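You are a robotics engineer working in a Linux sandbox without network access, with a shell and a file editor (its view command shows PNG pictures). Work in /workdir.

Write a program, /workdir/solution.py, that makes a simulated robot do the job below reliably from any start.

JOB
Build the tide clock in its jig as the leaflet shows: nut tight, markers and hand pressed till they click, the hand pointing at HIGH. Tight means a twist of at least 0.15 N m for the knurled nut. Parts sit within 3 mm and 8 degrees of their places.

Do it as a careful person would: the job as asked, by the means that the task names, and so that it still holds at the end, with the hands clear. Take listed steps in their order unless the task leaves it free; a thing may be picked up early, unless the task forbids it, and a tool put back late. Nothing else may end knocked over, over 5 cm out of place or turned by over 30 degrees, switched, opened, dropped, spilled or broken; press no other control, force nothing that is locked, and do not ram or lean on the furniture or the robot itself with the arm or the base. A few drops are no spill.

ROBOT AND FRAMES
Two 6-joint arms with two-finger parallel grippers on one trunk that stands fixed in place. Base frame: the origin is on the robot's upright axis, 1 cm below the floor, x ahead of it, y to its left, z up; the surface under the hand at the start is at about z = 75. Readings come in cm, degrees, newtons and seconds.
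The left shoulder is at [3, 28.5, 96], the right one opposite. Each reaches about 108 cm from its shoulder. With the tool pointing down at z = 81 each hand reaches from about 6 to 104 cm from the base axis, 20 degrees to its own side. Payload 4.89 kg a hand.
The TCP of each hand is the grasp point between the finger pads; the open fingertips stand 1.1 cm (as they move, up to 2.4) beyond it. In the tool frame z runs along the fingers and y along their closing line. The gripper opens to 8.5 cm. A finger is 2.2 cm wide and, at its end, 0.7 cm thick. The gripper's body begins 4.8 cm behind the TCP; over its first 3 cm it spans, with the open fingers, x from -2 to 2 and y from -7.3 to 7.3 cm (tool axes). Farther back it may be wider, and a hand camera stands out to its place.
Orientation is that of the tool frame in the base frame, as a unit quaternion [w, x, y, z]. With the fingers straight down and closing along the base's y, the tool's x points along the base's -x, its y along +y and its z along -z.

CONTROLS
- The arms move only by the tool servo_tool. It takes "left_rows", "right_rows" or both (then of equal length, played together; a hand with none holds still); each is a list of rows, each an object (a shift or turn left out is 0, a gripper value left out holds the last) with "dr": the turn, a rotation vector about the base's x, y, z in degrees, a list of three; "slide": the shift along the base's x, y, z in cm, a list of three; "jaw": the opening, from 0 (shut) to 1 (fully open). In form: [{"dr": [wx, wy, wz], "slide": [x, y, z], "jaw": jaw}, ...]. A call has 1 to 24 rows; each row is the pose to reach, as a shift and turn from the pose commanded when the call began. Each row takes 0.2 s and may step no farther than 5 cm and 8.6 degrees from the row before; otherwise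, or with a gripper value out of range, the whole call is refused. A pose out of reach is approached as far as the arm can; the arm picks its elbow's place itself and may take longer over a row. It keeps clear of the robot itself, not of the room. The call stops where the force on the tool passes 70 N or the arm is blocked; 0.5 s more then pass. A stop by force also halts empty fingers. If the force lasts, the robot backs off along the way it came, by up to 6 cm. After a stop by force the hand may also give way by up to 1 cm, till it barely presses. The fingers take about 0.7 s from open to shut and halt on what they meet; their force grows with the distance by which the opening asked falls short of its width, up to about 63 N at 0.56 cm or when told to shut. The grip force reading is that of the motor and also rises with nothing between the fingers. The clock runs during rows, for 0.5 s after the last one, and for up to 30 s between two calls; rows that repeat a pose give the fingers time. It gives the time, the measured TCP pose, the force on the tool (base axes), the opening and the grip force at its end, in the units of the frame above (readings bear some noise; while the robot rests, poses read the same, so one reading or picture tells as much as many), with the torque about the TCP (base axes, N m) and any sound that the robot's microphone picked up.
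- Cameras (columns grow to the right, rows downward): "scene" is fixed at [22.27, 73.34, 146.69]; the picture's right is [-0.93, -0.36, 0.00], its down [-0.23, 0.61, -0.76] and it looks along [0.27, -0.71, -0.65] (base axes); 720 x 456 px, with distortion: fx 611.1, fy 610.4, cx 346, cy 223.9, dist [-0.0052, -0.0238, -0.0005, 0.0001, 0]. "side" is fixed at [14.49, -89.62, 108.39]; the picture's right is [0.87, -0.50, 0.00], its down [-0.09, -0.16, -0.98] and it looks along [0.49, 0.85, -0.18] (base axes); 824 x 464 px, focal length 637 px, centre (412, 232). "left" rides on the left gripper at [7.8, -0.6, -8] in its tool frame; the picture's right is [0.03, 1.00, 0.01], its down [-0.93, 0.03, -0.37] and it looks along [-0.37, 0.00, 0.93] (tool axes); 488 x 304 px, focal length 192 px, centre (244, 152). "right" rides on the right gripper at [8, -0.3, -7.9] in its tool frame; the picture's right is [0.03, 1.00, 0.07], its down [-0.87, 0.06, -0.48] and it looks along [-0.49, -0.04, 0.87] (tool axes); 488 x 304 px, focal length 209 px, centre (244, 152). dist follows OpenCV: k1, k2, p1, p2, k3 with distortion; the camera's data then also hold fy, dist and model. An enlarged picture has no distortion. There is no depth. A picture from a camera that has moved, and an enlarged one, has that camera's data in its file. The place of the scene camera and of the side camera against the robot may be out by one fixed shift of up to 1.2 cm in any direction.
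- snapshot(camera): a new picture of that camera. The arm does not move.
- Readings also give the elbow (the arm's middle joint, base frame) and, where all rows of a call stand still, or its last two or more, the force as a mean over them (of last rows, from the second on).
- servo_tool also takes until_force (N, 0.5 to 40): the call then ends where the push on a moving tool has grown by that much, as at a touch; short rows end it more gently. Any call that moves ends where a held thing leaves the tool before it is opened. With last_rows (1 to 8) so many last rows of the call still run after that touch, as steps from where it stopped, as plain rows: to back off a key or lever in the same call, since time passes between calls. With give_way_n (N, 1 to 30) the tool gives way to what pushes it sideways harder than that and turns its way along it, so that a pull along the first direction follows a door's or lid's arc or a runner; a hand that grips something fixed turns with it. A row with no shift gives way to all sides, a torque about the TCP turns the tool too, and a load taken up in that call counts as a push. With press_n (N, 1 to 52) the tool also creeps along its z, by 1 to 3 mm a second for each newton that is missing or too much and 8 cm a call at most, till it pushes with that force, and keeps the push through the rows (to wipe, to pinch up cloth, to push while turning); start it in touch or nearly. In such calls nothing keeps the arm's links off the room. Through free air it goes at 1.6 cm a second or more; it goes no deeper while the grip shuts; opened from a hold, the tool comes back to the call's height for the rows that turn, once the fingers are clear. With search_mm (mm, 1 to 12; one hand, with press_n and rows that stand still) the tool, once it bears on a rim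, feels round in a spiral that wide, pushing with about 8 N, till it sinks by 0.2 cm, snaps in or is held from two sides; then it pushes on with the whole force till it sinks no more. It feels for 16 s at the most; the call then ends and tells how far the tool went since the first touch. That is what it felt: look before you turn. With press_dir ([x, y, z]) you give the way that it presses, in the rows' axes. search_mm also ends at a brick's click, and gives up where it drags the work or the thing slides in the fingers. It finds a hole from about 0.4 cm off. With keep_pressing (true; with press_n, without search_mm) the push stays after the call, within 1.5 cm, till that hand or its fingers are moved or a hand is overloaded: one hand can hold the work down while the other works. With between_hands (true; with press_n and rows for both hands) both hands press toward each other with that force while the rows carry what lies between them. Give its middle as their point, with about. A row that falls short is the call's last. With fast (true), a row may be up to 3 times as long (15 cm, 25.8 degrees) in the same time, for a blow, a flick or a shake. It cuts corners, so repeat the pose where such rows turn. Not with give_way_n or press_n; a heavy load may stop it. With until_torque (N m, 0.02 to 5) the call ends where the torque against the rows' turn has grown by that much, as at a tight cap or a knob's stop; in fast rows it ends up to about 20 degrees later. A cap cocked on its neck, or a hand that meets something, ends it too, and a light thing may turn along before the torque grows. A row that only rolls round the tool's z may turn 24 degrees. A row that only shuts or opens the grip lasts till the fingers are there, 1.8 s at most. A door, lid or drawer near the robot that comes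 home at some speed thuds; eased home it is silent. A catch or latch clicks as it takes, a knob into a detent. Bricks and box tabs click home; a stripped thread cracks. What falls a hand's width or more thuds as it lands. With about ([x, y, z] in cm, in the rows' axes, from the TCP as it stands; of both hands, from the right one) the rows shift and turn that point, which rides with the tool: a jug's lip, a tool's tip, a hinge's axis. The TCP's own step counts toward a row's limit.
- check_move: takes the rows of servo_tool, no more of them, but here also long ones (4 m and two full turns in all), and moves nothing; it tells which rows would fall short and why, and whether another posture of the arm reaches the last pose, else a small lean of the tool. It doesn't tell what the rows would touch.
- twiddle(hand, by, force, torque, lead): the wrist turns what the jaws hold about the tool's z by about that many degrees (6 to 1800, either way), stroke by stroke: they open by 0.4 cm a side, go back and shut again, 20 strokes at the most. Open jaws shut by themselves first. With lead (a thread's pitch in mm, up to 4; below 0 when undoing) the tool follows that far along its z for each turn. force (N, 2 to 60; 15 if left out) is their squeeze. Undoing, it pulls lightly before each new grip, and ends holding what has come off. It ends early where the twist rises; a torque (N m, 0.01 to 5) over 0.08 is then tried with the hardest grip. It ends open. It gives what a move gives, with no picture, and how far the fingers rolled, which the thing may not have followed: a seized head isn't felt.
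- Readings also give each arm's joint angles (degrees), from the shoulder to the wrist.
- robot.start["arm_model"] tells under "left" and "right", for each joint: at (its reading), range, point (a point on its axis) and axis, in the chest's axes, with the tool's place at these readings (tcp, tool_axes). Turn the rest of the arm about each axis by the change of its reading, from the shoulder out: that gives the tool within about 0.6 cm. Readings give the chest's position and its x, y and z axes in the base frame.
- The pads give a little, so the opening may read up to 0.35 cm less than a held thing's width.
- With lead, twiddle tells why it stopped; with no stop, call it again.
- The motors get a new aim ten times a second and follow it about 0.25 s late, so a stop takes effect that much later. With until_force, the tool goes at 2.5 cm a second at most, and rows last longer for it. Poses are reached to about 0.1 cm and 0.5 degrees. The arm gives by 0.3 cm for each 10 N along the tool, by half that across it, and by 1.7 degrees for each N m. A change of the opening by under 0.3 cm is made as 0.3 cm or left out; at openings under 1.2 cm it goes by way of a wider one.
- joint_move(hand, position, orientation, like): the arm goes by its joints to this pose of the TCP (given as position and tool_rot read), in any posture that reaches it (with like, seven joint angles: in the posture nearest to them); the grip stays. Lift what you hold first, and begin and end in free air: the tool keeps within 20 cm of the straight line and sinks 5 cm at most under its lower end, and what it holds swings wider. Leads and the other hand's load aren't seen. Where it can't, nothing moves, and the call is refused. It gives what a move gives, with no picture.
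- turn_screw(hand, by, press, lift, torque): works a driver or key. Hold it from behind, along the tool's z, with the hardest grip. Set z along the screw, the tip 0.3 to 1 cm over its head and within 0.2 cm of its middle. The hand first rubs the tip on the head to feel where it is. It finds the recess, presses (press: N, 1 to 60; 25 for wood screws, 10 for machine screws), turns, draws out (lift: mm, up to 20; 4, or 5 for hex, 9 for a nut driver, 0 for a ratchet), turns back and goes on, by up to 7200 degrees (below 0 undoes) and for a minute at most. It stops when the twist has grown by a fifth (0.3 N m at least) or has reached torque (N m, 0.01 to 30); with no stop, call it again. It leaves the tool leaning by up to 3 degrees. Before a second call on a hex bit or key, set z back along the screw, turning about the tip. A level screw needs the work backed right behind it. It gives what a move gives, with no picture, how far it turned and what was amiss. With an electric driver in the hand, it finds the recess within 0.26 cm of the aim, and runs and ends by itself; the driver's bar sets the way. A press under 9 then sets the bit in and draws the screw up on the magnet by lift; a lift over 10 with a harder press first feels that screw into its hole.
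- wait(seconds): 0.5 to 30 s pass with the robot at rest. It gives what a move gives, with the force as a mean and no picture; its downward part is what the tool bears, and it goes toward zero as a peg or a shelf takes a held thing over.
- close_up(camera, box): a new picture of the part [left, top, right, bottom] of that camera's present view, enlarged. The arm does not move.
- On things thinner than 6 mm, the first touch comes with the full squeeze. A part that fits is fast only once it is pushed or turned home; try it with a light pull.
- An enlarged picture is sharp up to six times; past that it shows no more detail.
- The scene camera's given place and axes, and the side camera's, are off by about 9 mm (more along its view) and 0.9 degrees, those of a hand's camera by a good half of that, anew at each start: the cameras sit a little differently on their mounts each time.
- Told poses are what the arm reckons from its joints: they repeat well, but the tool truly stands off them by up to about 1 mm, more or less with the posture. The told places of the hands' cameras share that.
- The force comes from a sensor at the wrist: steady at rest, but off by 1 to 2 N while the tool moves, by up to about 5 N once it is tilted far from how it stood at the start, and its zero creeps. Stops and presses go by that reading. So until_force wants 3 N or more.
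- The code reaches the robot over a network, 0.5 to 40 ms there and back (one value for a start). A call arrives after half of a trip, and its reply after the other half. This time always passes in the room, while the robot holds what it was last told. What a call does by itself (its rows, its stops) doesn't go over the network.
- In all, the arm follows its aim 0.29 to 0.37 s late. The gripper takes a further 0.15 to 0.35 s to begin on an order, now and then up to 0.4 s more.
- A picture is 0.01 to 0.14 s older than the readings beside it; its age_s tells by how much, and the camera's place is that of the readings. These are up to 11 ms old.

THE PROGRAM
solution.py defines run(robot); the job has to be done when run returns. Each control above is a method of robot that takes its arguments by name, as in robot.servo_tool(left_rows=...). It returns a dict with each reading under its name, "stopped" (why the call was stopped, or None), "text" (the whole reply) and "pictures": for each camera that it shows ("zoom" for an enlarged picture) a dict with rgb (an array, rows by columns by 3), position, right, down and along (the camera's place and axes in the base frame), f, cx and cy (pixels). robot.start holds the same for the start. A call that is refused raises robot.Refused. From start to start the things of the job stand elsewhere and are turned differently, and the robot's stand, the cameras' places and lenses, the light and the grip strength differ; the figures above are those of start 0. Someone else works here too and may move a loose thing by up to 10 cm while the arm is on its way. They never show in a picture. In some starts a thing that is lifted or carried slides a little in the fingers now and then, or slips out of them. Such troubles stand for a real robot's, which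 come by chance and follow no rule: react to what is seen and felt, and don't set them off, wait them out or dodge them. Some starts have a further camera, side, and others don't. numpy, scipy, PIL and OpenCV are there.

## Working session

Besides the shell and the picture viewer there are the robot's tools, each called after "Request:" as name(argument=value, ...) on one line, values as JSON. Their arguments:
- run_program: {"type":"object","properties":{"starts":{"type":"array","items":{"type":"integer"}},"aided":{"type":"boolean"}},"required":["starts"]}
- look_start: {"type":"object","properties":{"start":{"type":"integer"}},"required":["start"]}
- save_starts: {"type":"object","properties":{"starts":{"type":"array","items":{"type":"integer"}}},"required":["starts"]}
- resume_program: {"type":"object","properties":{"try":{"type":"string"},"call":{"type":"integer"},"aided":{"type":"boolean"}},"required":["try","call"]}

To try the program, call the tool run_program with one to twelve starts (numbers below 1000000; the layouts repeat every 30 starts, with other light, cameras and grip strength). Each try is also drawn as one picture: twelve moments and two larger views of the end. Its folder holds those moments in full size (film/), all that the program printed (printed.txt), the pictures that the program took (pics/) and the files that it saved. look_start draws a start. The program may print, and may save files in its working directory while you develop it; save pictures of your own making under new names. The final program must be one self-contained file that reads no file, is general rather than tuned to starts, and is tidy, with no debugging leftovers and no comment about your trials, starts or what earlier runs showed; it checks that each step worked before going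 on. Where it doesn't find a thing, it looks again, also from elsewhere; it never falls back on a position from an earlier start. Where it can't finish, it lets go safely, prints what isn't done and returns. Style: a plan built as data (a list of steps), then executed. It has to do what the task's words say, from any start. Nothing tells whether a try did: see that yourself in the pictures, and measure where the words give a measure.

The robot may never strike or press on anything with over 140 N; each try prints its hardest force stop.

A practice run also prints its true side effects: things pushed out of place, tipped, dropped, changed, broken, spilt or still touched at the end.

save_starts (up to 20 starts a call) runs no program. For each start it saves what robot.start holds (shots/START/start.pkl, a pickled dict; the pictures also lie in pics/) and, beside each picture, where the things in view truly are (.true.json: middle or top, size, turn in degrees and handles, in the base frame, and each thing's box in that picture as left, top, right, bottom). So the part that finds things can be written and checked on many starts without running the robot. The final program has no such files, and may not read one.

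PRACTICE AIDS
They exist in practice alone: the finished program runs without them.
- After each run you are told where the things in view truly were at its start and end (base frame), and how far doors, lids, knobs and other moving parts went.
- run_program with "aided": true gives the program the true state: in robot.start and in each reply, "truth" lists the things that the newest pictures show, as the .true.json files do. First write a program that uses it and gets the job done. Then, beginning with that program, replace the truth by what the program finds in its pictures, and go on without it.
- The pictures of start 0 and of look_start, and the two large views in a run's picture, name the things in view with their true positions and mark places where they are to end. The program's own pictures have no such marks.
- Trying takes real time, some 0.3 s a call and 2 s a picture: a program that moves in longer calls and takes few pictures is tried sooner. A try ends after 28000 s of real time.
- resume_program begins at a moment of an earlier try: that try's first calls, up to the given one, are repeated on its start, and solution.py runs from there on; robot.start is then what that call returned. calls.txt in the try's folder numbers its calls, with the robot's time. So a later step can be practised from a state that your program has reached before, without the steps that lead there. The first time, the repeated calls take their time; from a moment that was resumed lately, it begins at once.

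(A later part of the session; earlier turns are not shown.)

```bash
cd /workdir && cat src/00_head.py src/10_geom.py src/15_shapes.py src/20_view.py
```

```text
"""Builds the tide clock in its jig, as the leaflet on the bench shows."""

import collections
import functools
import itertools

import cv2
import numpy as np
from numpy.linalg import norm
from scipy import ndimage
from scipy.optimize import least_squares
from scipy.spatial.transform import Rotation


class Setback(Exception):
    """A step did not work out; it may be tried again."""


class NoWay(Setback):
    """An arm cannot get where it is wanted; it has not moved."""


# ---------------------------------------------------------------- geometry

X, Y, Z = np.eye(3)
DOWN = np.diag([-1.0, 1.0, -1.0])


def unit(v):
    v = np.asarray(v, float)
    return v / np.maximum(np.linalg.norm(v, axis=-1, keepdims=True), 1e-12)


def turn(vector):
    """The rotation matrix of a rotation vector in degrees."""
    return cv2.Rodrigues(np.radians(np.asarray(vector, float)))[0]


def turn_between(a, b):
    """The rotation vector, in degrees, that takes orientation a to b."""
    return Rotation.from_matrix(b @ a.T).as_rotvec(degrees=True)


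def swing(a, b):
    """The least rotation that takes direction a to direction b."""
    axis = np.cross(a, b)
    if norm(axis) < 1e-9:
        axis = np.cross(a, [0.6, 0.8, 0.01])
    return turn(unit(axis) * angle_between(a, b))


def angle_between(a, b):
    return np.degrees(np.arctan2(norm(np.cross(a, b)), np.dot(a, b)))


def heading(v):
    return np.degrees(np.arctan2(v[1], v[0]))


def wrap(angle):
    return (angle + 180.0) % 360.0 - 180.0


def tool(yaw=0.0, pitch=0.0):
    """Fingers down; a positive pitch raises the camera's side of the hand."""
    return turn(Z * yaw) @ turn(Y * pitch) @ DOWN


def ring(radius, z=0.0, n=36, centre=(0.0, 0.0)):
    a = np.arange(n) * 2 * np.pi / n
    return np.c_[centre[0] + radius * np.cos(a), centre[1] + radius * np.sin(a), np.full(n, z)]


def lathe(*profile):
    return np.vstack([ring(r, z, 48) for r, z in profile])


def box(xs, ys, zs):
    return np.array(list(itertools.product(xs, ys, zs)), float)


class Pose:
    """Place, orientation and size factor of a thing."""

    def __init__(self, p, R=None, s=1.0):
        self.p = np.array(p, float)
        self.R = np.eye(3) if R is None else np.array(R, float)
        self.s = float(s)

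    def world(self, local):
        return self.p + self.s * np.asarray(local, float) @ self.R.T

    def local(self, world):
        return (np.asarray(world, float) - self.p) @ self.R / self.s

    def nudged(self, d):
        """Shifted by d[:3], turned by d[3:6] and grown by the share d[6]."""
        return Pose(self.p + d[:3], turn(d[3:6]) @ self.R, self.s * (1 + d[6]))

    def shifted(self, d):
        return Pose(self.p + d, self.R, self.s)

    def spun(self, angle):
        return Pose(self.p, self.R @ turn(Z * angle), self.s)

    def turned_about(self, local, R):
        """The pose with this orientation in which one of the thing's points stays put."""
        return Pose(self.world(local) - self.s * R @ local, R, self.s)

    def towards(self, other, share):
        return Pose(self.p + share * (other.p - self.p), turn(share * turn_between(self.R, other.R)) @ self.R, self.s)

    def carrying(self, held):
        """The pose of a thing that has the pose `held` in this frame."""
        return Pose(self.p + self.R @ held.p, self.R @ held.R, held.s)

    def holding(self, thing):
        """The pose of a thing in this frame."""
        return Pose(self.R.T @ (thing.p - self.p), self.R.T @ thing.R, thing.s)

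    def holder(self, held):
        """The frame in which this pose reads as `held`."""
        R = self.R @ held.R.T
        return Pose(self.p - R @ held.p, R)

    @property
    def axis(self):
        return self.R[:, 2]

    @property
    def yaw(self):
        return heading(self.R[:, 0])

    @property
    def tilt(self):
        return angle_between(self.axis, Z)


# ---------------------------------------------------------------- the kit's shapes
# In cm at size factor 1. The x axis points to HIGH, the z axis up.

DIAL_HALF, DIAL_THICK, DIAL_RING, HOLE = 9.0, 1.2, 6.9, 0.445      # from the middle of its face
HOURS = ring(DIAL_RING, 0.0, 12) * [1, -1, 1]                       # clockwise from HIGH
DIAL_HOLES = np.vstack([HOURS, np.zeros(3)])
DIAL_BODY = box((-DIAL_HALF, DIAL_HALF), (-DIAL_HALF, DIAL_HALF), (-DIAL_THICK, 0))
PEDESTAL = lathe((7.5, -6), (7.5, -DIAL_THICK))

JIG_HALF, JIG_THICK = 10.84, 1.15                                   # from the middle of its board's top
POCKET_INNER, POCKET_OUTER, POCKET_HEIGHT, POCKET_GAP = 2.9, 3.79, 0.57, 1.1
JIG_BOARD = box((-JIG_HALF, JIG_HALF), (-JIG_HALF, JIG_HALF), (-JIG_THICK, 0))
JIG_SCREWS = box((-9.81, 9.81), (-9.81, 9.81), (0,))
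JIG_POSTS = box((-7.2, 7.2), (-7.2, 7.2), (0,))
JIG_PINS = np.vstack([box((-9.5, 9.5), (-6.83, 6.83), (0,)), box((-6.83, 6.83), (-9.5, 9.5), (0,))])
JIG_FITTINGS = ([box((-POCKET_OUTER, POCKET_OUTER), (-POCKET_OUTER, POCKET_OUTER), (0, POCKET_HEIGHT))]
                + [lathe((0.85, 0), (0.85, 1.6)) + post for post in JIG_POSTS]
                + [lathe((0.42, 0), (0.42, 2.9)) + pin for pin in JIG_PINS])

RACK_DEEP, RACK_WIDE, RACK_THICK = 6.8, 8.8, 1.6                    # from the middle of its block's top
TRAY_END, TRAY_TOP = -12.5, -1.2
RACK_HOLES = box((-4.6, 0, 4.6), (-6.6, -2.2, 2.2, 6.6), (0,))
WASHER_POST = np.array([-10.0, 6.2, -0.2])
RACK_BLOCK = box((-RACK_DEEP, RACK_DEEP), (-RACK_WIDE, RACK_WIDE), (-RACK_THICK, 0))
TRAY = box((TRAY_END, 0), (-RACK_WIDE, RACK_WIDE), (-RACK_THICK, TRAY_TOP))
PEG = [lathe((0.6, -1), (0.6, 0)) + WASHER_POST, lathe((0.3, 0), (0.3, 0.5)) + WASHER_POST]

CASE_HALF, CASE_HEIGHT, THREAD_TOP, SPINDLE_TOP = 2.8, 1.6, 3.9, 4.87  # from the middle of its foot
CASE = box((-CASE_HALF, CASE_HALF), (-CASE_HALF, CASE_HALF), (0, CASE_HEIGHT))
HANGER = box((CASE_HALF, 5.2), (-0.9, 0.9), (0.2, 0.35))
THREAD = lathe((0.4, CASE_HEIGHT), (0.4, THREAD_TOP - 0.17), (0.28, THREAD_TOP))
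SPINDLE = lathe((0.2, THREAD_TOP), (0.2, SPINDLE_TOP - 0.06), (0.14, SPINDLE_TOP))

WASHER_RADIUS, WASHER_THICK = 1.01, 0.18
WASHER = lathe((WASHER_RADIUS, 0), (WASHER_RADIUS, WASHER_THICK))
NUT_RADIUS, NUT_THICK = 1.1, 0.8
NUT = lathe((NUT_RADIUS - 0.05, 0), (NUT_RADIUS, 0.07), (NUT_RADIUS, NUT_THICK - 0.07), (NUT_RADIUS - 0.05, NUT_THICK))

HEAD_RADIUS, HEAD_HEIGHT, STEM_RADIUS, STEM_LENGTH = 0.85, 1.4, 0.4, 0.95  # from under its head
HEAD = lathe((HEAD_RADIUS, 0), (HEAD_RADIUS, 0.87), (0.7, 1.24), (0.31, HEAD_HEIGHT))
STEM = lathe((STEM_RADIUS, 0), (STEM_RADIUS, 0.09 - STEM_LENGTH), (0.31, -STEM_LENGTH))

HUB_RADIUS, HUB_HEIGHT = 0.7, 1.37                                  # from the middle of its hub's foot
HUB = lathe((HUB_RADIUS, 0), (HUB_RADIUS, 1.12), (0.41, 1.3), (0.05, HUB_HEIGHT))
POINTER = np.vstack([box((0.5,), (-0.35, 0.35), (0, 0.2)), box((5.33,), (-0.105, 0.105), (0, 0.2))])
TAIL = np.vstack([box((-0.5,), (-0.3, 0.3), (0, 0.2)), box((-1.83,), (-0.48, 0.48), (0, 0.2))])

BODIES = {"movement": [CASE, HANGER, THREAD, SPINDLE], "dial": [DIAL_BODY], "washer": [WASHER],
          "nut": [NUT], "marker": [HEAD, STEM], "hand": [HUB, POINTER, TAIL]}
MIDDLES = {"movement": Z * 0.8, "washer": Z * 0.1, "nut": Z * 0.45, "marker": Z * 0.6, "hand": Z * 0.6}
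LUMP = lathe((1.1, -1), (1.1, 1))                                   # a loose thing not yet made out

TOLD_TABLE = 75.0
TOP = box((20, 200), (-200, 200), (-50, 0))
TRUNK = box((-20, 15), (-56, 56), (80, 96))
KEEP_OUT = [box((36, 90), (-150, 150), (-5, 120)),                  # from the jig: the wall
            box((-40, 40), (-150, -56), (-5, 18))]                  # and the neighbour's work
NEIGHBOURS_EASEL = np.array([10.0, -68.0, -1.0])
SCRAP_HEIGHT = 2.4

LEAFLET_LEAN = 60.0                                                 # from the middle of its foot, x up the sheet
EASEL = box((0, 31), (-21.2, 21.2), (-12, 0))
SHEET = np.array([[0.8, -21, 0], [30.8, -21, 0], [30.8, 21, 0], [0.8, 21, 0]])
PLAN_MIDDLE, PLAN_HALF, PLAN_RING = np.array([5.3, -12.6, 0]), 3.43, 2.2   # its view from above
ICONS = [box((18.15,), right + np.array([0, 2.75, 5.5]), (0,)) for right in (1.0, -9.1, -19.1)]  # of the marker steps

TINTS = {"blue marker": (-0.45, 0.68), "aqua marker": (-0.58, 0.05), "green marker": (-0.74, -0.54),
         "white marker": (0.0, 0.0), "brown marker": (0.52, -0.52), "washer": (0.0, 0.05), "nut": (0.3, -1.0),
         "hand": (1.25, -0.08), "stem": (0.2, -0.55)}


# ---------------------------------------------------------------- pictures


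class View:
    """A picture with its camera; `mount` corrects its told place and axes, `white` is its tint of grey."""

    def __init__(self, picture, mount=None, white=0.0):
        self.rgb = np.asarray(picture["rgb"], np.float32)
        self.told = Pose(picture["position"], Rotation.from_matrix(
            np.array([picture["right"], picture["down"], picture["along"]]).T).as_matrix())
        self.f = float(picture["f"])
        self.centre = np.array([picture["cx"], picture["cy"]], float) - 0.5
        self.size = np.array(self.rgb.shape[1::-1])
        self.mount, self.white = np.zeros(6) if mount is None else mount, white
        self.hidden = np.zeros(self.rgb.shape[:2], np.uint8)
        self.smooth = cv2.GaussianBlur(self.rgb, (0, 0), 0.8)

    @property
    def camera(self):
        return self.told.carrying(Pose(self.mount[:3], turn(self.mount[3:])))

    def hues(self):
        """The picture with its colours stressed over its shading."""
        logs = np.log(self.smooth + 10.0)
        return 80.0 * (logs - 0.5 * logs.mean(-1, keepdims=True))

    def darkness(self):
        return -self.smooth.mean(-1)

    def reduced(self, factor):
        """The same view with fewer pixels."""
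        size = self.size // factor
        rgb, hidden = (cv2.resize(image[:size[1] * factor, :size[0] * factor], size, interpolation=cv2.INTER_AREA)
                       for image in (self.rgb, self.hidden))
        cx, cy = (self.centre + 0.5) / factor
        view = View(dict(zip(("right", "down", "along"), self.told.R.T), position=self.told.p,
                         rgb=rgb, f=self.f / factor, cx=cx, cy=cy), self.mount, self.white)
        view.hidden = hidden
        return view

    def project(self, points):
        c = self.camera.local(points)
        return self.centre + self.f * c[..., :2] / np.maximum(c[..., 2:], 0.5)

    def rays(self, uv):
        d = (np.asarray(uv, float) - self.centre) / self.f
        return unit(np.concatenate([d, np.ones_like(d[..., :1])], -1) @ self.camera.R.T)

    def on_plane(self, uv, point, normal=Z):
        eye, rays = self.camera.p, self.rays(uv)
        return eye + rays * (np.dot(point - eye, normal) / (rays @ normal))[..., None]

    def pixels_per_cm(self, point):
        return self.f / max(self.camera.local(point)[2], 1.0)

    def hide(self, points, margin=2):
        """Marks what the convex body with these corners covers."""
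        hull = cv2.convexHull(np.clip(self.project(points), -2e4, 2e4).round().astype(np.int32))
        cv2.fillConvexPoly(self.hidden, hull, 1)
        cv2.polylines(self.hidden, [hull], True, 1, 2 * margin + 1)

    def shows(self, uv):
        inside = ((uv > 1) & (uv < self.size - 2)).all(-1)
        ij = np.clip(np.nan_to_num(uv), 0, self.size - 1).round().astype(int)
        return inside & (self.hidden[ij[..., 1], ij[..., 0]] == 0)

    def sample(self, uv, image=None):
        image = self.smooth if image is None else image
        grid = np.asarray(uv, np.float32).reshape(-1, uv.shape[-2], 2)
        out = cv2.remap(image, grid, None, cv2.INTER_LINEAR, borderMode=cv2.BORDER_REPLICATE)
        return out.reshape(uv.shape[:-1] + image.shape[2:])

    def flat(self, frame, xs, ys):
        """The picture laid onto the x-y plane of a frame (rows along x), and where it is valid."""
        grid = np.stack(np.broadcast_arrays(xs[:, None], ys[None, :], 0.0), -1)
        uv = self.project(frame.world(grid))
        return self.sample(uv), self.shows(uv)

    def edges(self, uv, normals, reach, image=None):
        """The distance along each normal to the strongest colour edge, and its strength.

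        With a one-channel image, only a fall of its value along the normal counts.
        """
        steps = np.arange(-reach - 2, reach + 2.1, 0.5)
        line = uv[:, None] + steps[None, :, None] * normals[:, None]
        along = (normals[:, ::-1] * [1, -1])[:, None]
        values = sum(self.sample(line + k * along, image) for k in (-1.5, 0, 1.5)) / 3
        fall = contrast(values[:, :-4] - values[:, 4:])
        steps = steps[2:-2]
        best = (fall * np.exp(-0.4 * (steps / reach) ** 2))[:, 1:-1].argmax(1) + 1
        rows = np.arange(len(uv))
        before, peak, after = (fall[rows, best + k] for k in (-1, 0, 1))
        shift = np.clip(0.25 * (after - before) / np.maximum(2 * peak - before - after, 1e-6), -0.5, 0.5)
        offset = steps[best] + shift
        found = self.shows(uv + offset[:, None] * normals) & (np.abs(offset) <= reach)
        return offset, np.maximum(peak, 0) * found


def path_edge(view, pose, corners, spacing=5.0, closed=True):
    """Points along a line of a thing, with the picture's normals.

    For a loop that runs anticlockwise as the camera sees it, they point outward.
    """
    a = np.asarray(corners, float)
    b = np.roll(a, -1, 0)
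    if not closed:
        a, b = a[:-1], b[:-1]
    run = view.project(pose.world(b)) - view.project(pose.world(a))
    length = np.r_[0, np.cumsum(norm(run, axis=1))]
    count = int(np.clip(length[-1] / spacing, 12 if closed else 3, 240))
    at = (np.arange(count) + 0.5) * length[-1] / count
    k = np.clip(np.searchsorted(length, at) - 1, 0, len(a) - 1)
    share = ((at - length[k]) / np.maximum(length[k + 1] - length[k], 1e-9))[:, None]
    return a[k] + share * (b[k] - a[k]), unit(run[k][:, ::-1] * [-1, 1])


def hull_of(view, pose, body):
    """The corners of a convex body that make up its outline in the picture."""
    uv = view.project(pose.world(body)).astype(np.float32)
    return body[cv2.convexHull(uv, clockwise=True, returnPoints=False)[:, 0]]


def depth_in(view, pose, body, uv):
    """How many pixels inside the outline of a convex body these pixels lie."""
    a = view.project(pose.world(hull_of(view, pose, body)))
    normals = unit((np.roll(a, -1, 0) - a)[:, ::-1] * [-1, 1])
    return ((a * normals).sum(1) - uv @ normals.T).min(-1)


def silhouette(view, pose, bodies, spacing=4.0):
    """The outer outline of several convex bodies, as a list of edges."""
    edges = []
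    for body in bodies:
        local, normals = path_edge(view, pose, hull_of(view, pose, body), spacing)
        uv = view.project(pose.world(local))
        keep = np.ones(len(uv), bool)
        for other in bodies:
            if other is not body:
                keep &= depth_in(view, pose, other, uv) < -1.5
        edges.append((local[keep], normals[keep]))
    return edges


def settle(residual, spread, start=None, rounds=4):
    """Robust least squares; `spread` is each unknown's prior deviation (0: fixed)."""
    spread = np.asarray(spread, float)
    free = np.flatnonzero(spread)
    x = np.zeros(len(spread)) if start is None else start.copy()
    for _ in range(rounds):
        r = residual(x)
        J = np.stack([(residual(x + 1e-4 * np.eye(len(x))[i]) - r) * 1e4 for i in free], 1)
        w = 1 / (1 + r ** 2) ** 1.5
        prior = 1 / spread[free] ** 2
        x[free] -= np.linalg.solve(J.T @ (J * w[:, None]) + np.diag(prior), J.T @ (w * r) + prior * x[free])
    return x


def fit(views, pose, outline, spread, reaches=(8, 4, 2, 2), layer="smooth", is_round=False):
    """Draws a thing's outline onto the edges in the pictures.

    `spread` bounds the seven changes of Pose.nudged; a round thing is not spun about its
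    axis. Returns the pose and the share of the visible outline that lies on an edge.
    """
    def nudged(d):
        return pose.nudged(np.r_[d[:3], d[3:6] - is_round * pose.axis * (pose.axis @ d[3:6]), d[6]])

    x, share = np.zeros(7), 0.0
    for reach in reaches:
        now, matches, total = nudged(x), [], 0
        for view in views:
            local, normals = (np.vstack(part) for part in zip(*outline(view, now)))
            uv = view.project(now.world(local))
            seen = view.shows(uv)
            if not seen.any():
                continue
            local, normals, uv = local[seen], normals[seen], uv[seen]
            offset, strength = view.edges(uv, normals, reach, getattr(view, layer))
            ok = strength > 4.5
            total += len(ok)
            matches.append((view, local[ok], normals[ok], (uv + offset[:, None] * normals)[ok]))
        if sum(len(m[1]) for m in matches) < 8:
            return now, 0.0

        def misses(d, matches=matches):
            moved = nudged(d)
            return np.concatenate([((v.project(moved.world(local)) - to) * n).sum(1) for v, local, n, to in matches])

        tolerance = max(1.0, reach / 2)
        x = settle(lambda d: misses(d) / tolerance, spread, x, 3)
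        share = (np.abs(misses(x)) < max(1.2, 0.04 * views[0].pixels_per_cm(pose.p))).sum() / total
    return nudged(x), share


def snap(view, pose, outline, reach, layer="smooth"):
    """Slides a thing level, by up to `reach` cm, to where its outline meets the most edges."""
    local, normals = (np.vstack(part) for part in zip(*outline(view, pose)))
    uv = view.project(pose.world(local))
    keep = np.flatnonzero(view.shows(uv))
    if len(keep) < 8:
        return pose, 0.0
    keep = keep[::1 + len(keep) // 160]
    best, pixels = np.zeros(2), reach * view.pixels_per_cm(pose.p)
    stride = max(1.0, pixels / 20)
    for span, step in ((pixels, stride), (stride, 0.75)):
        steps = np.arange(-(span // step), span // step + 1) * step
        shifts = best + box(steps, steps, (0,))[:, :2]
        score = edginess(view, uv[keep] + shifts[:, None], normals[keep] * max(1.0, 0.7 * step), layer)
        best = shifts[score.argmax()]
    return Pose(view.on_plane(view.project(pose.p) + best, pose.p), pose.R, pose.s), score.max()


def edginess(view, uv, across, layer):
    """How strongly the colour changes across each row of outline pixels."""
    image = getattr(view, layer)
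    return np.sqrt(np.clip(contrast(view.sample(uv - across, image) - view.sample(uv + across, image)), 0, 60)).mean(1)


def evidence(views, pose, outline, layer):
    """How well the whole outline is borne out by the pictures."""
    scores = []
    for view in views:
        local, normals = (np.vstack(part) for part in zip(*outline(view, pose)))
        uv = view.project(pose.world(local))
        seen = view.shows(uv)
        scores.append(edginess(view, uv[None, seen], 1.2 * normals[seen], layer)[0] if seen.any() else 0.0)
    return np.mean(scores)


def meeting_point(views, points):
    """Where the lines from the cameras through these points come closest."""
    rays = [unit(point - view.camera.p) for view, point in zip(views, points)]
    across = [1.001 * np.eye(3) - np.outer(ray, ray) for ray in rays]
    return np.linalg.solve(sum(across), sum(a @ point for a, point in zip(across, points)))


def contrast(fall):
    """The strength of colour differences; one-channel differences keep their sign."""
    if fall.ndim < 3:
        return fall
    grey = fall.mean(-1, keepdims=True)
    return np.sqrt(grey[..., 0] ** 2 + 3 * ((fall - grey) ** 2).sum(-1))


def tint(rgb):
    """The logarithms of red and of blue over green."""
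    logs = np.log(np.asarray(rgb, np.float32) + 4.0)
    return logs[..., [0, 2]] - logs[..., [1]]


def chroma(shade):
    """A tint as a complex number: its angle is the hue, its length the depth of the colour."""
    rgb = np.insert(np.exp(shade), 1, 1.0, axis=-1)
    return rgb @ np.exp(2j * np.pi * np.arange(3) / 3) / rgb.max(-1)


def square(half, z=0.0):
    return np.array([[-half, -half, z], [half, -half, z], [half, half, z], [-half, half, z]])
```

```bash
cd /workdir && cat src/35_parts.py src/40_arm.py
```

```text
# ---------------------------------------------------------------- finding the small parts


class Spot:
    """Something small on the bench; it has a name once it has been made out."""

    def __init__(self, p, shade, strength, name=None):
        self.p, self.tint, self.strength = p, shade, strength
        self.name, self.seat, self.vain_looks = name, None, 0

    def doubt(self, name):
        """How unlikely it is to be the part of this name; a marker may show by its stem alone."""
        if self.name:
            return -1.0 if self.name == name else np.inf
        off = unlikeness(self.tint, name)
        if "marker" in name:
            off = min(off, 0.9 + unlikeness(self.tint, "stem"))
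        return off + 8 * max(0.0, 0.36 - self.strength) + 0.7 * self.vain_looks


class Part:
    """A part of the kit; while it is held, `grip` is its pose in the tool's frame.

    `down` is the way it was lifted from, in the same frame. Once it is on the way to its `seat`,
    `clicks` is the count of those heard until then.
    """

    def __init__(self, kind, pose, colour=None):
        self.kind, self.pose, self.colour = kind, pose, colour
        self.grip = self.down = self.seat = self.clicks = None
        self.fitted = False

    @property
    def name(self):
        return " ".join(filter(None, (self.colour, self.kind)))

    @property
    def middle(self):
        return self.pose.world(MIDDLES[self.kind])


def marker_outline(view, pose):
    head, stem = silhouette(view, pose, [HEAD, STEM], 3.0)
    if pose.local(view.camera.p)[2] < 0:
        stem = path_edge(view, pose, hull_of(view, pose, STEM), 3.0)
    return [head, stem]


def head_outline(view, pose):
    return silhouette(view, pose, [HEAD], 3.0)


def nut_outline(view, pose):
    top = NUT_THICK - 0.03 if pose.local(view.camera.p)[2] > 0 else 0.03
    return silhouette(view, pose, [NUT], 9.0) + [path_edge(view, pose, ring(radius, top), 3.0)
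                                                 for radius in (HOLE - 0.02, NUT_RADIUS - 0.02)]


def washer_outline(view, pose):
    return [path_edge(view, pose, ring(radius, WASHER_THICK - 0.03), 3.0) for radius in (HOLE, WASHER_RADIUS)]


def hand_outline(view, pose):
    return silhouette(view, pose, BODIES["hand"], 3.0)


def movement_outline(view, pose):
    return silhouette(view, pose, [CASE, HANGER, THREAD])[:2] + silhouette(view, pose, [THREAD, SPINDLE])


OUTLINES = {"marker": marker_outline, "nut": nut_outline, "washer": washer_outline, "hand": hand_outline,
            "movement": movement_outline}


def fit_part(views, kind, pose, spread, reaches, outline=None):
    """Flat parts show best as they are; those with deep shadows show best by their hue."""
    layer = "hues" if kind in ("marker", "movement") else "smooth"
    return fit(views, pose, outline or OUTLINES[kind], spread, reaches, layer, kind in ("marker", "nut", "washer"))


def disc_mean(image, radius):
    disc = cv2.getStructuringElement(cv2.MORPH_ELLIPSE, (2 * radius + 1, 2 * radius + 1))
    return cv2.filter2D(image, -1, disc / disc.sum())


def spots_in(view, middle, half):
    """The patches of a small part's size that differ from their surroundings, on the level of a point."""
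    cell = 0.1
    steps = np.arange(-half - 2.0, half + 2.0, cell)
    image, valid = view.flat(Pose(middle), steps, steps)
    core, fine = (np.dstack([tint(mean) - view.white, 0.3 * np.log(mean.mean(-1) + 4)]).astype(np.float32)
                  for mean in (disc_mean(image, 7), disc_mean(image, 2)))
    around = ring(15, 0, 12)[:, :2].round().astype(int)
    gaps = [norm(core - np.roll(fine, shift, (0, 1)), axis=-1) for shift in around]
    rough = cv2.GaussianBlur(np.sort(gaps, 0)[1:5].mean(0), (0, 0), 2.5)
    inner = ndimage.minimum_filter(valid, 21) & (np.abs(steps) < half) & (np.abs(steps) < half)[:, None]
    nearby = np.argwhere(np.ones((13, 13))) - 6
    spots = []
    peaks = (rough == ndimage.maximum_filter(rough, 15)) & (rough > 0.1)
    peaks[len(steps) // 2, len(steps) // 2] = True
    for peak in np.argwhere(peaks & inner):
        centres = (peak + nearby)[:, None, ::-1]
        outside = view.sample(centres + around, fine)
        inside = np.array([view.sample(centres + ring(radius, 0, 8)[:, :2], fine) for radius in (4.2, 7.2)])
        gaps = np.sort(norm(inside[:, :, :, None] - outside[:, None], axis=-1), -1)[..., 1:5].mean(-1)
        strength = np.sort(gaps, -1)[..., :3].mean(-1)
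        which, best = np.unravel_index(strength.argmax(), strength.shape)
        if strength.max() > 0.14:
            weights = np.maximum(strength[which] - 0.85 * strength.max(), 0)
            place = steps[0] + cell * (peak + np.average(nearby, 0, weights))
            spots.append(Spot(middle + [*place, 0], np.median(inside[which, best, :, :2], 0), strength.max()))
    return [spot for spot in spots
            if not any(same_spot(spot, other) and other.strength > spot.strength for other in spots)]


def same_spot(one, other, within=1.3):
    return norm((one.p - other.p)[:2]) < within and norm(one.tint - other.tint) < 0.25 + 0.45 * norm(one.tint)


def unlikeness(shade, name):
    """How far a tint is from that of a part; strong colours vary more, and mostly in depth."""
    usual = chroma(TINTS[name])
    off = (chroma(shade) - usual) * np.exp(-1j * np.angle(usual))
    leeway = np.where(off.real > 0, 0.4, 0.8) if abs(usual) > 0.2 else 1.0
    return np.hypot(leeway * off.real, off.imag) / (0.15 + 0.2 * abs(usual))


def marker_colour(shade):
    return min((name for name in TINTS if "marker" in name), key=lambda name: unlikeness(shade, name)).split()[0]


def tint_at(view, points):
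    return tint(view.sample(view.project(points)).mean(0)) - view.white


def hub_and_tip(view, spot):
    """Where the slim thing of a spot's hue is thickest, and its far end, both on the spot's level."""
    cell = 0.06
    steps = np.arange(-8.0, 8.0, cell)
    image, valid = view.flat(Pose(spot.p), steps, steps)
    colour = chroma(tint(image) - view.white)
    red = ndimage.binary_fill_holes((np.abs(np.angle(colour / chroma(spot.tint), True)) < 11) & (np.abs(colour) > 0.42))
    depth = cell * ndimage.distance_transform_edt(red & valid)
    depth *= ~ndimage.maximum_filter(depth > 1.2, round(3.0 / cell))
    labels, offsets = ndimage.label(depth, np.ones((3, 3)))[0].ravel(), box(steps, steps, (0,))
    own = labels == labels[np.argmin(norm(offsets, axis=1) + 99 * (depth.ravel() < 0.35))]
    hub = np.median(offsets[own & (depth.ravel() >= 0.9 * depth.ravel()[own].max())], 0)
    return spot.p + hub, spot.p + offsets[own][norm(offsets[own] - hub, axis=1).argmax()]


def hand_postures(views, spot, scale):
    """The poses in which the clock's hand may be lying at a spot."""
    hubs, tips = np.swapaxes([hub_and_tip(view, spot) for view in views], 0, 1)
    middle, longest = meeting_point(views, hubs), norm(tips - hubs, axis=1).argmax()
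    pointer = POINTER[-4:].mean(0) - MIDDLES["hand"]
    for roll, drop in itertools.product(range(0, 360, 45), (0.0, 0.8)):
        level = middle + turn(X * roll) @ pointer - drop * Z
        way = views[longest].on_plane(views[longest].project(tips[longest]), level) - middle
        R = turn(Z * heading(way)) @ turn(X * roll)
        R = swing(R @ pointer, way) @ R
        yield Pose(middle - scale * R @ MIDDLES["hand"], R, scale)


def postures(piece, views, spot, scale):
    """The poses in which a part may be lying, of which this piece shows as the spot."""
    if piece == "hand":
        return hand_postures(views, spot, scale)
    tilts = {"nut": (0, 90), "washer": (0,)}.get(piece, (0, 65, 90, 120, 180))
    turns = [turn(Z * yaw) @ turn(Y * tilt) for tilt in tilts for yaw in range(0, 360, 30 if tilt % 180 else 360)]
    return [Pose(spot.p - scale * R @ MIDDLES.get(piece, -Z * STEM_LENGTH / 2), R, scale) for R in turns]


def head_colour(view, pose):
    uv = view.project(pose.world(ring(0.6, 0.6, 16)))
    if pose.local(view.camera.p)[2] < 0:
        uv = uv[np.argsort(depth_in(view, pose, STEM, uv))[:8]]
    return marker_colour(tint(view.sample(uv).mean(0)) - view.white)


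def footing(floors, kind, pose):
    """How well a part at this pose rests on the surface below it: 1 at the best, 0 where it would be sunk in."""
    gap = pose.world(BODIES[kind][0])[:, 2].min() - floors.top(pose.world(MIDDLES[kind]) + 0.8 * Z)
    return np.interp(gap, (-1.0, -0.45, 0.45, 0.9), (0.0, 1.0, 1.0, 0.88))


def make_out(views, spot, floors, scale):
    """The small part that a spot turns out to be in close views, or None."""
    sightings = [min((seen for seen in spots_in(view, spot.p, 1.8) if same_spot(spot, seen, 2.5)), default=spot,
                     key=lambda seen: norm(seen.p - spot.p) - 3 * seen.strength) for view in views]
    if all(seen is spot for seen in sightings):
        spot.strength = min(spot.strength, 0.2)
    places, shades = zip(*((seen.p, seen.tint) for seen in sightings))
    seen = Spot(meeting_point(views, places), np.mean(shades, 0), spot.strength)
    coarse = [view.reduced(max(1, round(view.pixels_per_cm(seen.p) / 20))) for view in views]
    spread, fits = (0.3, 0.3, 0.3, 15, 15, 15, 0), []
    for piece in {name.split()[-1] for name in TINTS if unlikeness(seen.tint, name) < 1.5}:
        kind = "marker" if piece == "stem" else piece
        for guess in postures(piece, views, seen, scale):
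            pose, share = fit_part(coarse, kind, guess, spread, (5, 3, 2))
            score = evidence(coarse, pose, OUTLINES[kind], "hues") * share ** 0.5 * footing(floors, kind, pose)
            fits.append((score, kind, pose))
    if not fits:
        return None
    _, kind, pose = max(fits, key=lambda found: found[0])
    pose, share = fit_part(views, kind, pose, spread, (5, 3, 2))
    lean = pose.tilt - 90 * round(pose.tilt / 90)
    level = pose.turned_about(MIDDLES[kind], turn(unit(np.cross(pose.axis, Z)) * lean) @ pose.R)
    level, level_share = fit_part(views, kind, level, (0.2, 0.2, 0.2, 0, 0, 5, 0), (6, 4, 3, 2))
    if abs(lean) < 20 and level_share > share - (0.15 if abs(lean) < 9 else 0.06):
        pose, share = level, level_share
    if kind == "marker" and pose.tilt < 30:
        headstand = fit_part(views, kind, pose.turned_about(MIDDLES[kind], DOWN), spread, (8, 5, 3, 2))
        note("headstand", share, *headstand)
        pose, share = headstand if headstand[1] > 0.85 * share else (pose, share)
    note("made out", kind, pose, share, seen.tint)
    if share < 0.64 - 0.07 * spot.vain_looks:
        return None
    return Part(kind, pose, head_colour(views[0], pose) if kind == "marker" else None)


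# ---------------------------------------------------------------- arms

UPPER_ARM, FOREARM, WRIST_SIDE, WRIST_LINK, HAND_LENGTH = 42.5, 39.2, 13.4, 10.0, 24.2
FULL_OPENING = 8.5


def fingertip(opening):
    """How far the fingertips stand beyond the TCP at this opening."""
    return np.sqrt(5.7 ** 2 - (opening / 2 - 0.55) ** 2) - 3.27


def pad_rim(opening):
    """The rim of a finger pad, with its rounded corners, midway between the fingers."""
    arc, tip = np.radians(np.linspace(0, 90, 16)), fingertip(opening)
    half = np.vstack([np.c_[np.linspace(0, 0.75, 16), np.full(16, tip)],
                      np.c_[0.75 + 0.35 * np.sin(arc), tip - 0.35 + 0.35 * np.cos(arc)],
                      np.c_[np.full(50, 1.1), np.linspace(tip - 0.35, tip - 3.0, 50)]])
    return np.insert(np.vstack([half, half * [-1, 1]]), 1, 0.0, axis=1)


def pinch(point, R, dip, width):
    """The pose at which the pads reach `dip` below a point and are centred on it at its level."""
    rim, ahead = pad_rim(width) @ R.T, np.cross(R[:, 1], Z)
    level = rim[:, 2].min() + dip
    chord = rim[rim[:, 2] <= level + 1e-3] @ ahead
    return Pose(point - level * Z - ahead * (chord.min() + chord.max()) / 2, R)


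class Arm:
    def __init__(self, rig, side):
        self.rig, self.side = rig, side
        self.sign = 1.0 if side == "left" else -1.0
        self.shoulder = np.array([6.0, 42.0 * self.sign, 96.0])
        self.mount, self.white, self.calibrated = np.zeros(6), np.zeros(2), False
        self.aim = self.pose
        self.held = self.dial = None
        view = View(rig.robot.snapshot(camera=side)["pictures"][side])
        self.bracket, self.focal, self.frame = self.pose.holding(view.told), view.f, view.size

    @property
    def pose(self):
        w, x, y, z = self.rig.state[self.side + "_tool_rot"]
        return Pose(self.rig.state[self.side + "_position"], Rotation.from_quat([x, y, z, w]).as_matrix())

    @property
    def force(self):
        return np.array(self.rig.state[self.side + "_force"], float)

    @property
    def opening(self):
        return float(self.rig.state[self.side + "_width"])

    @property
    def camera(self):
        """The hand camera in the tool's frame."""
        return self.bracket.carrying(Pose(self.mount[:3], turn(self.mount[3:])))

    def wrist(self, p, axis):
        """The wrist's middle, the normal of the arm's plane and the way the wrist link points."""
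        middle = p - HAND_LENGTH * axis
        out = middle - self.shoulder
        lean = np.arcsin(min(1.0, WRIST_SIDE / max(norm(out[:2]), 1e-6)))
        pan = np.arctan2(out[1], out[0]) + self.sign * lean
        normal = np.array([-np.sin(pan), np.cos(pan), 0.0])
        return middle, normal, unit(np.cross(axis, normal))

    def roll(self, pose):
        link = self.wrist(pose.p, pose.axis)[2]
        return np.degrees(np.arctan2(link @ pose.R[:, 1], -link @ pose.R[:, 0]))

    def rolled(self, p, axis, roll):
        link = self.wrist(p, axis)[2]
        return Pose(p, np.array([-link, np.cross(link, axis), axis]).T @ turn(Z * roll))

    def reaches(self, pose):
        middle, normal, link = self.wrist(pose.p, pose.axis)
        out = middle - WRIST_LINK * link - self.shoulder
        ahead = out @ np.cross(normal, Z)
        return (ahead > 4.0 and 14.0 < np.hypot(ahead, out[2]) < UPPER_ARM + FOREARM - 1.0
                and norm((middle - self.shoulder)[:2]) > WRIST_SIDE + 4.0
                and abs(self.roll(pose)) < 170.0 and abs(normal @ pose.axis) < 0.94)

    def spheres(self, pose, opening):
        """Middles and radii of balls that fill the hand, its camera and the wrist."""
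        balls = hand_balls(round(opening, 1))
        middle, normal, link = self.wrist(pose.p, pose.axis)
        knuckle = middle - WRIST_LINK * link
        forearm = knuckle + self.sign * WRIST_SIDE * normal
        camera = pose.carrying(self.bracket).world(box((-1.2, 1.2), (-0.3, 0.3), (-1.5, -3.5)))
        wrist = [middle + pose.axis, middle - 2 * pose.axis, knuckle, knuckle - 2 * link, forearm]
        return (np.vstack([pose.world(balls[:, :3]), camera, wrist]),
                np.r_[balls[:, 3], np.full(len(camera), 2.3), np.full(len(wrist), 6.0)])

    def path(self, start, goal, stride=4.0, sweep=8.0):
        """Rows from one pose to another that keep the last joint within its range."""
        tilt = turn_between(np.eye(3), swing(start.axis, goal.axis))
        first, last = self.roll(start), self.roll(goal)
        count = max(1, int(np.ceil(norm(goal.p - start.p) / stride)))
        while True:
            poses = [self.rolled(start.p + t * (goal.p - start.p), turn(t * tilt) @ start.axis,
                                 first + t * (last - first)) for t in np.arange(1, count + 1) / count]
            widest = max(norm(turn_between(a.R, b.R)) for a, b in zip([start] + poses, poses))
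            if widest <= sweep or count > 150:
                return poses
            count = int(np.ceil(count * min(widest / sweep, 12.0)))

    def through(self, goals, stride=4.0, sweep=8.0):
        return [pose for a, b in zip((self.aim,) + goals, goals) for pose in self.path(a, b, stride, sweep)]

    def go(self, *goals, stride=4.0, sweep=8.0, opening=None, **options):
        poses = self.through(goals, stride, sweep)
        return self.rig.play({self: poses + poses[-1:]}, opening, **options)

    def shift(self, d, **options):
        return self.go(self.aim.shifted(d), **options)

    def set_jaws(self, opening):
        return self.rig.play({self: [self.aim]}, opening)

    def picture(self, around=None, size=0.0):
        """The whole view, or a close-up that is `size` cm high at the given point."""
        robot = self.rig.robot
        if around is None:
            picture = robot.snapshot(camera=self.side)["pictures"][self.side]
        else:
            c = self.pose.carrying(self.camera).local(around)
            depth, whole = max(c[2], 3.0), self.frame
            half = whole / 2 * np.clip(self.focal * size / depth / whole[1], 1 / 6, 1)
            middle = np.clip(whole / 2 + self.focal * c[:2] / depth, half, whole - half)
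            corners = [float(v) for v in np.r_[middle - half, middle + half]]
            picture = robot.close_up(camera=self.side, box=corners)["pictures"]["zoom"]
        view = View(picture, self.mount, self.white)
        hand = view.told.holder(self.bracket)
        for part in finger_boxes(self.opening):
            view.hide(hand.world(box(*part)), int(0.03 * view.f / 12) + 1)
        return view


def finger_boxes(opening):
    """The pads, their backs and the links of both fingers, as x, y and z ranges in the tool's frame."""
    tip, half = fingertip(opening), opening / 2
    parts = [((-1.1, 1.1), (half, half + 0.7), (tip - 3.8, tip)),
             ((-0.8, 0.8), (half + 0.7, half + 1.35), (tip - 3.8, tip - 0.55)),
             ((-1.5, 1.5), (half + 0.05, half + 3.3), (tip - 5.6, tip - 3.8)),
             ((-2.0, 2.0), (0.0, min(half + 6.3, 7.4)), (-9.0, tip - 5.6))]
    return [(xs, (side * ys[0], side * ys[1]), zs) for xs, ys, zs in parts for side in (1, -1)]


@functools.lru_cache(maxsize=None)
def hand_balls(opening):
    """Rows of x, y, z and radius that fill the gripper, in the tool's frame."""
    balls = [[0.0, 0.0, z, 4.4] for z in np.arange(-9.0, -22.0, -3.0)]
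    for ranges in finger_boxes(opening):
        radius = np.ptp(ranges, axis=1).min() / 2
        steps = [np.linspace(min(r) + radius, max(r) - radius, int(np.ptp(r) / radius - 0.5)) for r in ranges]
        balls += [[*point, radius] for point in itertools.product(*steps)]
    return np.array(balls)


class Rig:
    """The robot with its newest readings."""

    def __init__(self, robot):
        self.robot, self.state, self.clicks = robot, robot.start, 0
        self.left, self.right = Arm(self, "left"), Arm(self, "right")
        self.arms = (self.left, self.right)
        self.mishaps = (Setback, robot.Refused, ValueError, IndexError, cv2.error)

    def call(self, control, **arguments):
        self.state = getattr(self.robot, control)(**arguments)
        self.clicks += any(sound in str(self.state.get("heard")) for sound in ("snap", "click"))
        return self.state

    def can_follow(self, paths):
        """Whether the arms can run through their poses, keeping clear of the robot itself."""
        orders = {arm.side + "_rows": rows(arm.aim, thinned(poses, 24)) for arm, poses in paths.items()}
        return "every row is in reach" in self.robot.check_move(**orders)["text"]

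    def play(self, paths, opening=None, **options):
        """Runs the arms through their poses; returns whether they got to the end without a stop."""
        count = max(len(poses) for poses in paths.values())
        for begin in range(0, count, 22):
            orders = {}
            for arm, poses in paths.items():
                part = [poses[min(k, len(poses) - 1)] for k in range(begin, min(begin + 22, count))]
                orders[arm.side + "_rows"] = rows(arm.aim, part, opening)
                arm.aim = part[-1]
            reply = self.call("servo_tool", **orders, **options)
            if reply["stopped"] or "out of reach" in reply["text"]:
                for arm in paths:
                    arm.aim = arm.pose
                return False
        return True


def thinned(poses, count):
    return [poses[(k * len(poses) - 1) // count] for k in range(1, count + 1)]


def rows(start, poses, opening=None):
    """Poses as shifts and turns from a start; the turns run on past half a circle."""
    found, last = [], np.zeros(3)
    for pose in poses:
        angle = turn_between(start.R, pose.R)
        last = min(angle, angle - 360 * unit(angle), key=lambda way: norm(way - last))
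        found.append({"slide": (pose.p - start.p).tolist(), "dr": last.tolist()})
        if opening is not None:
            found[-1]["jaw"] = float(np.clip(opening / FULL_OPENING, 0, 1))
    return found
```

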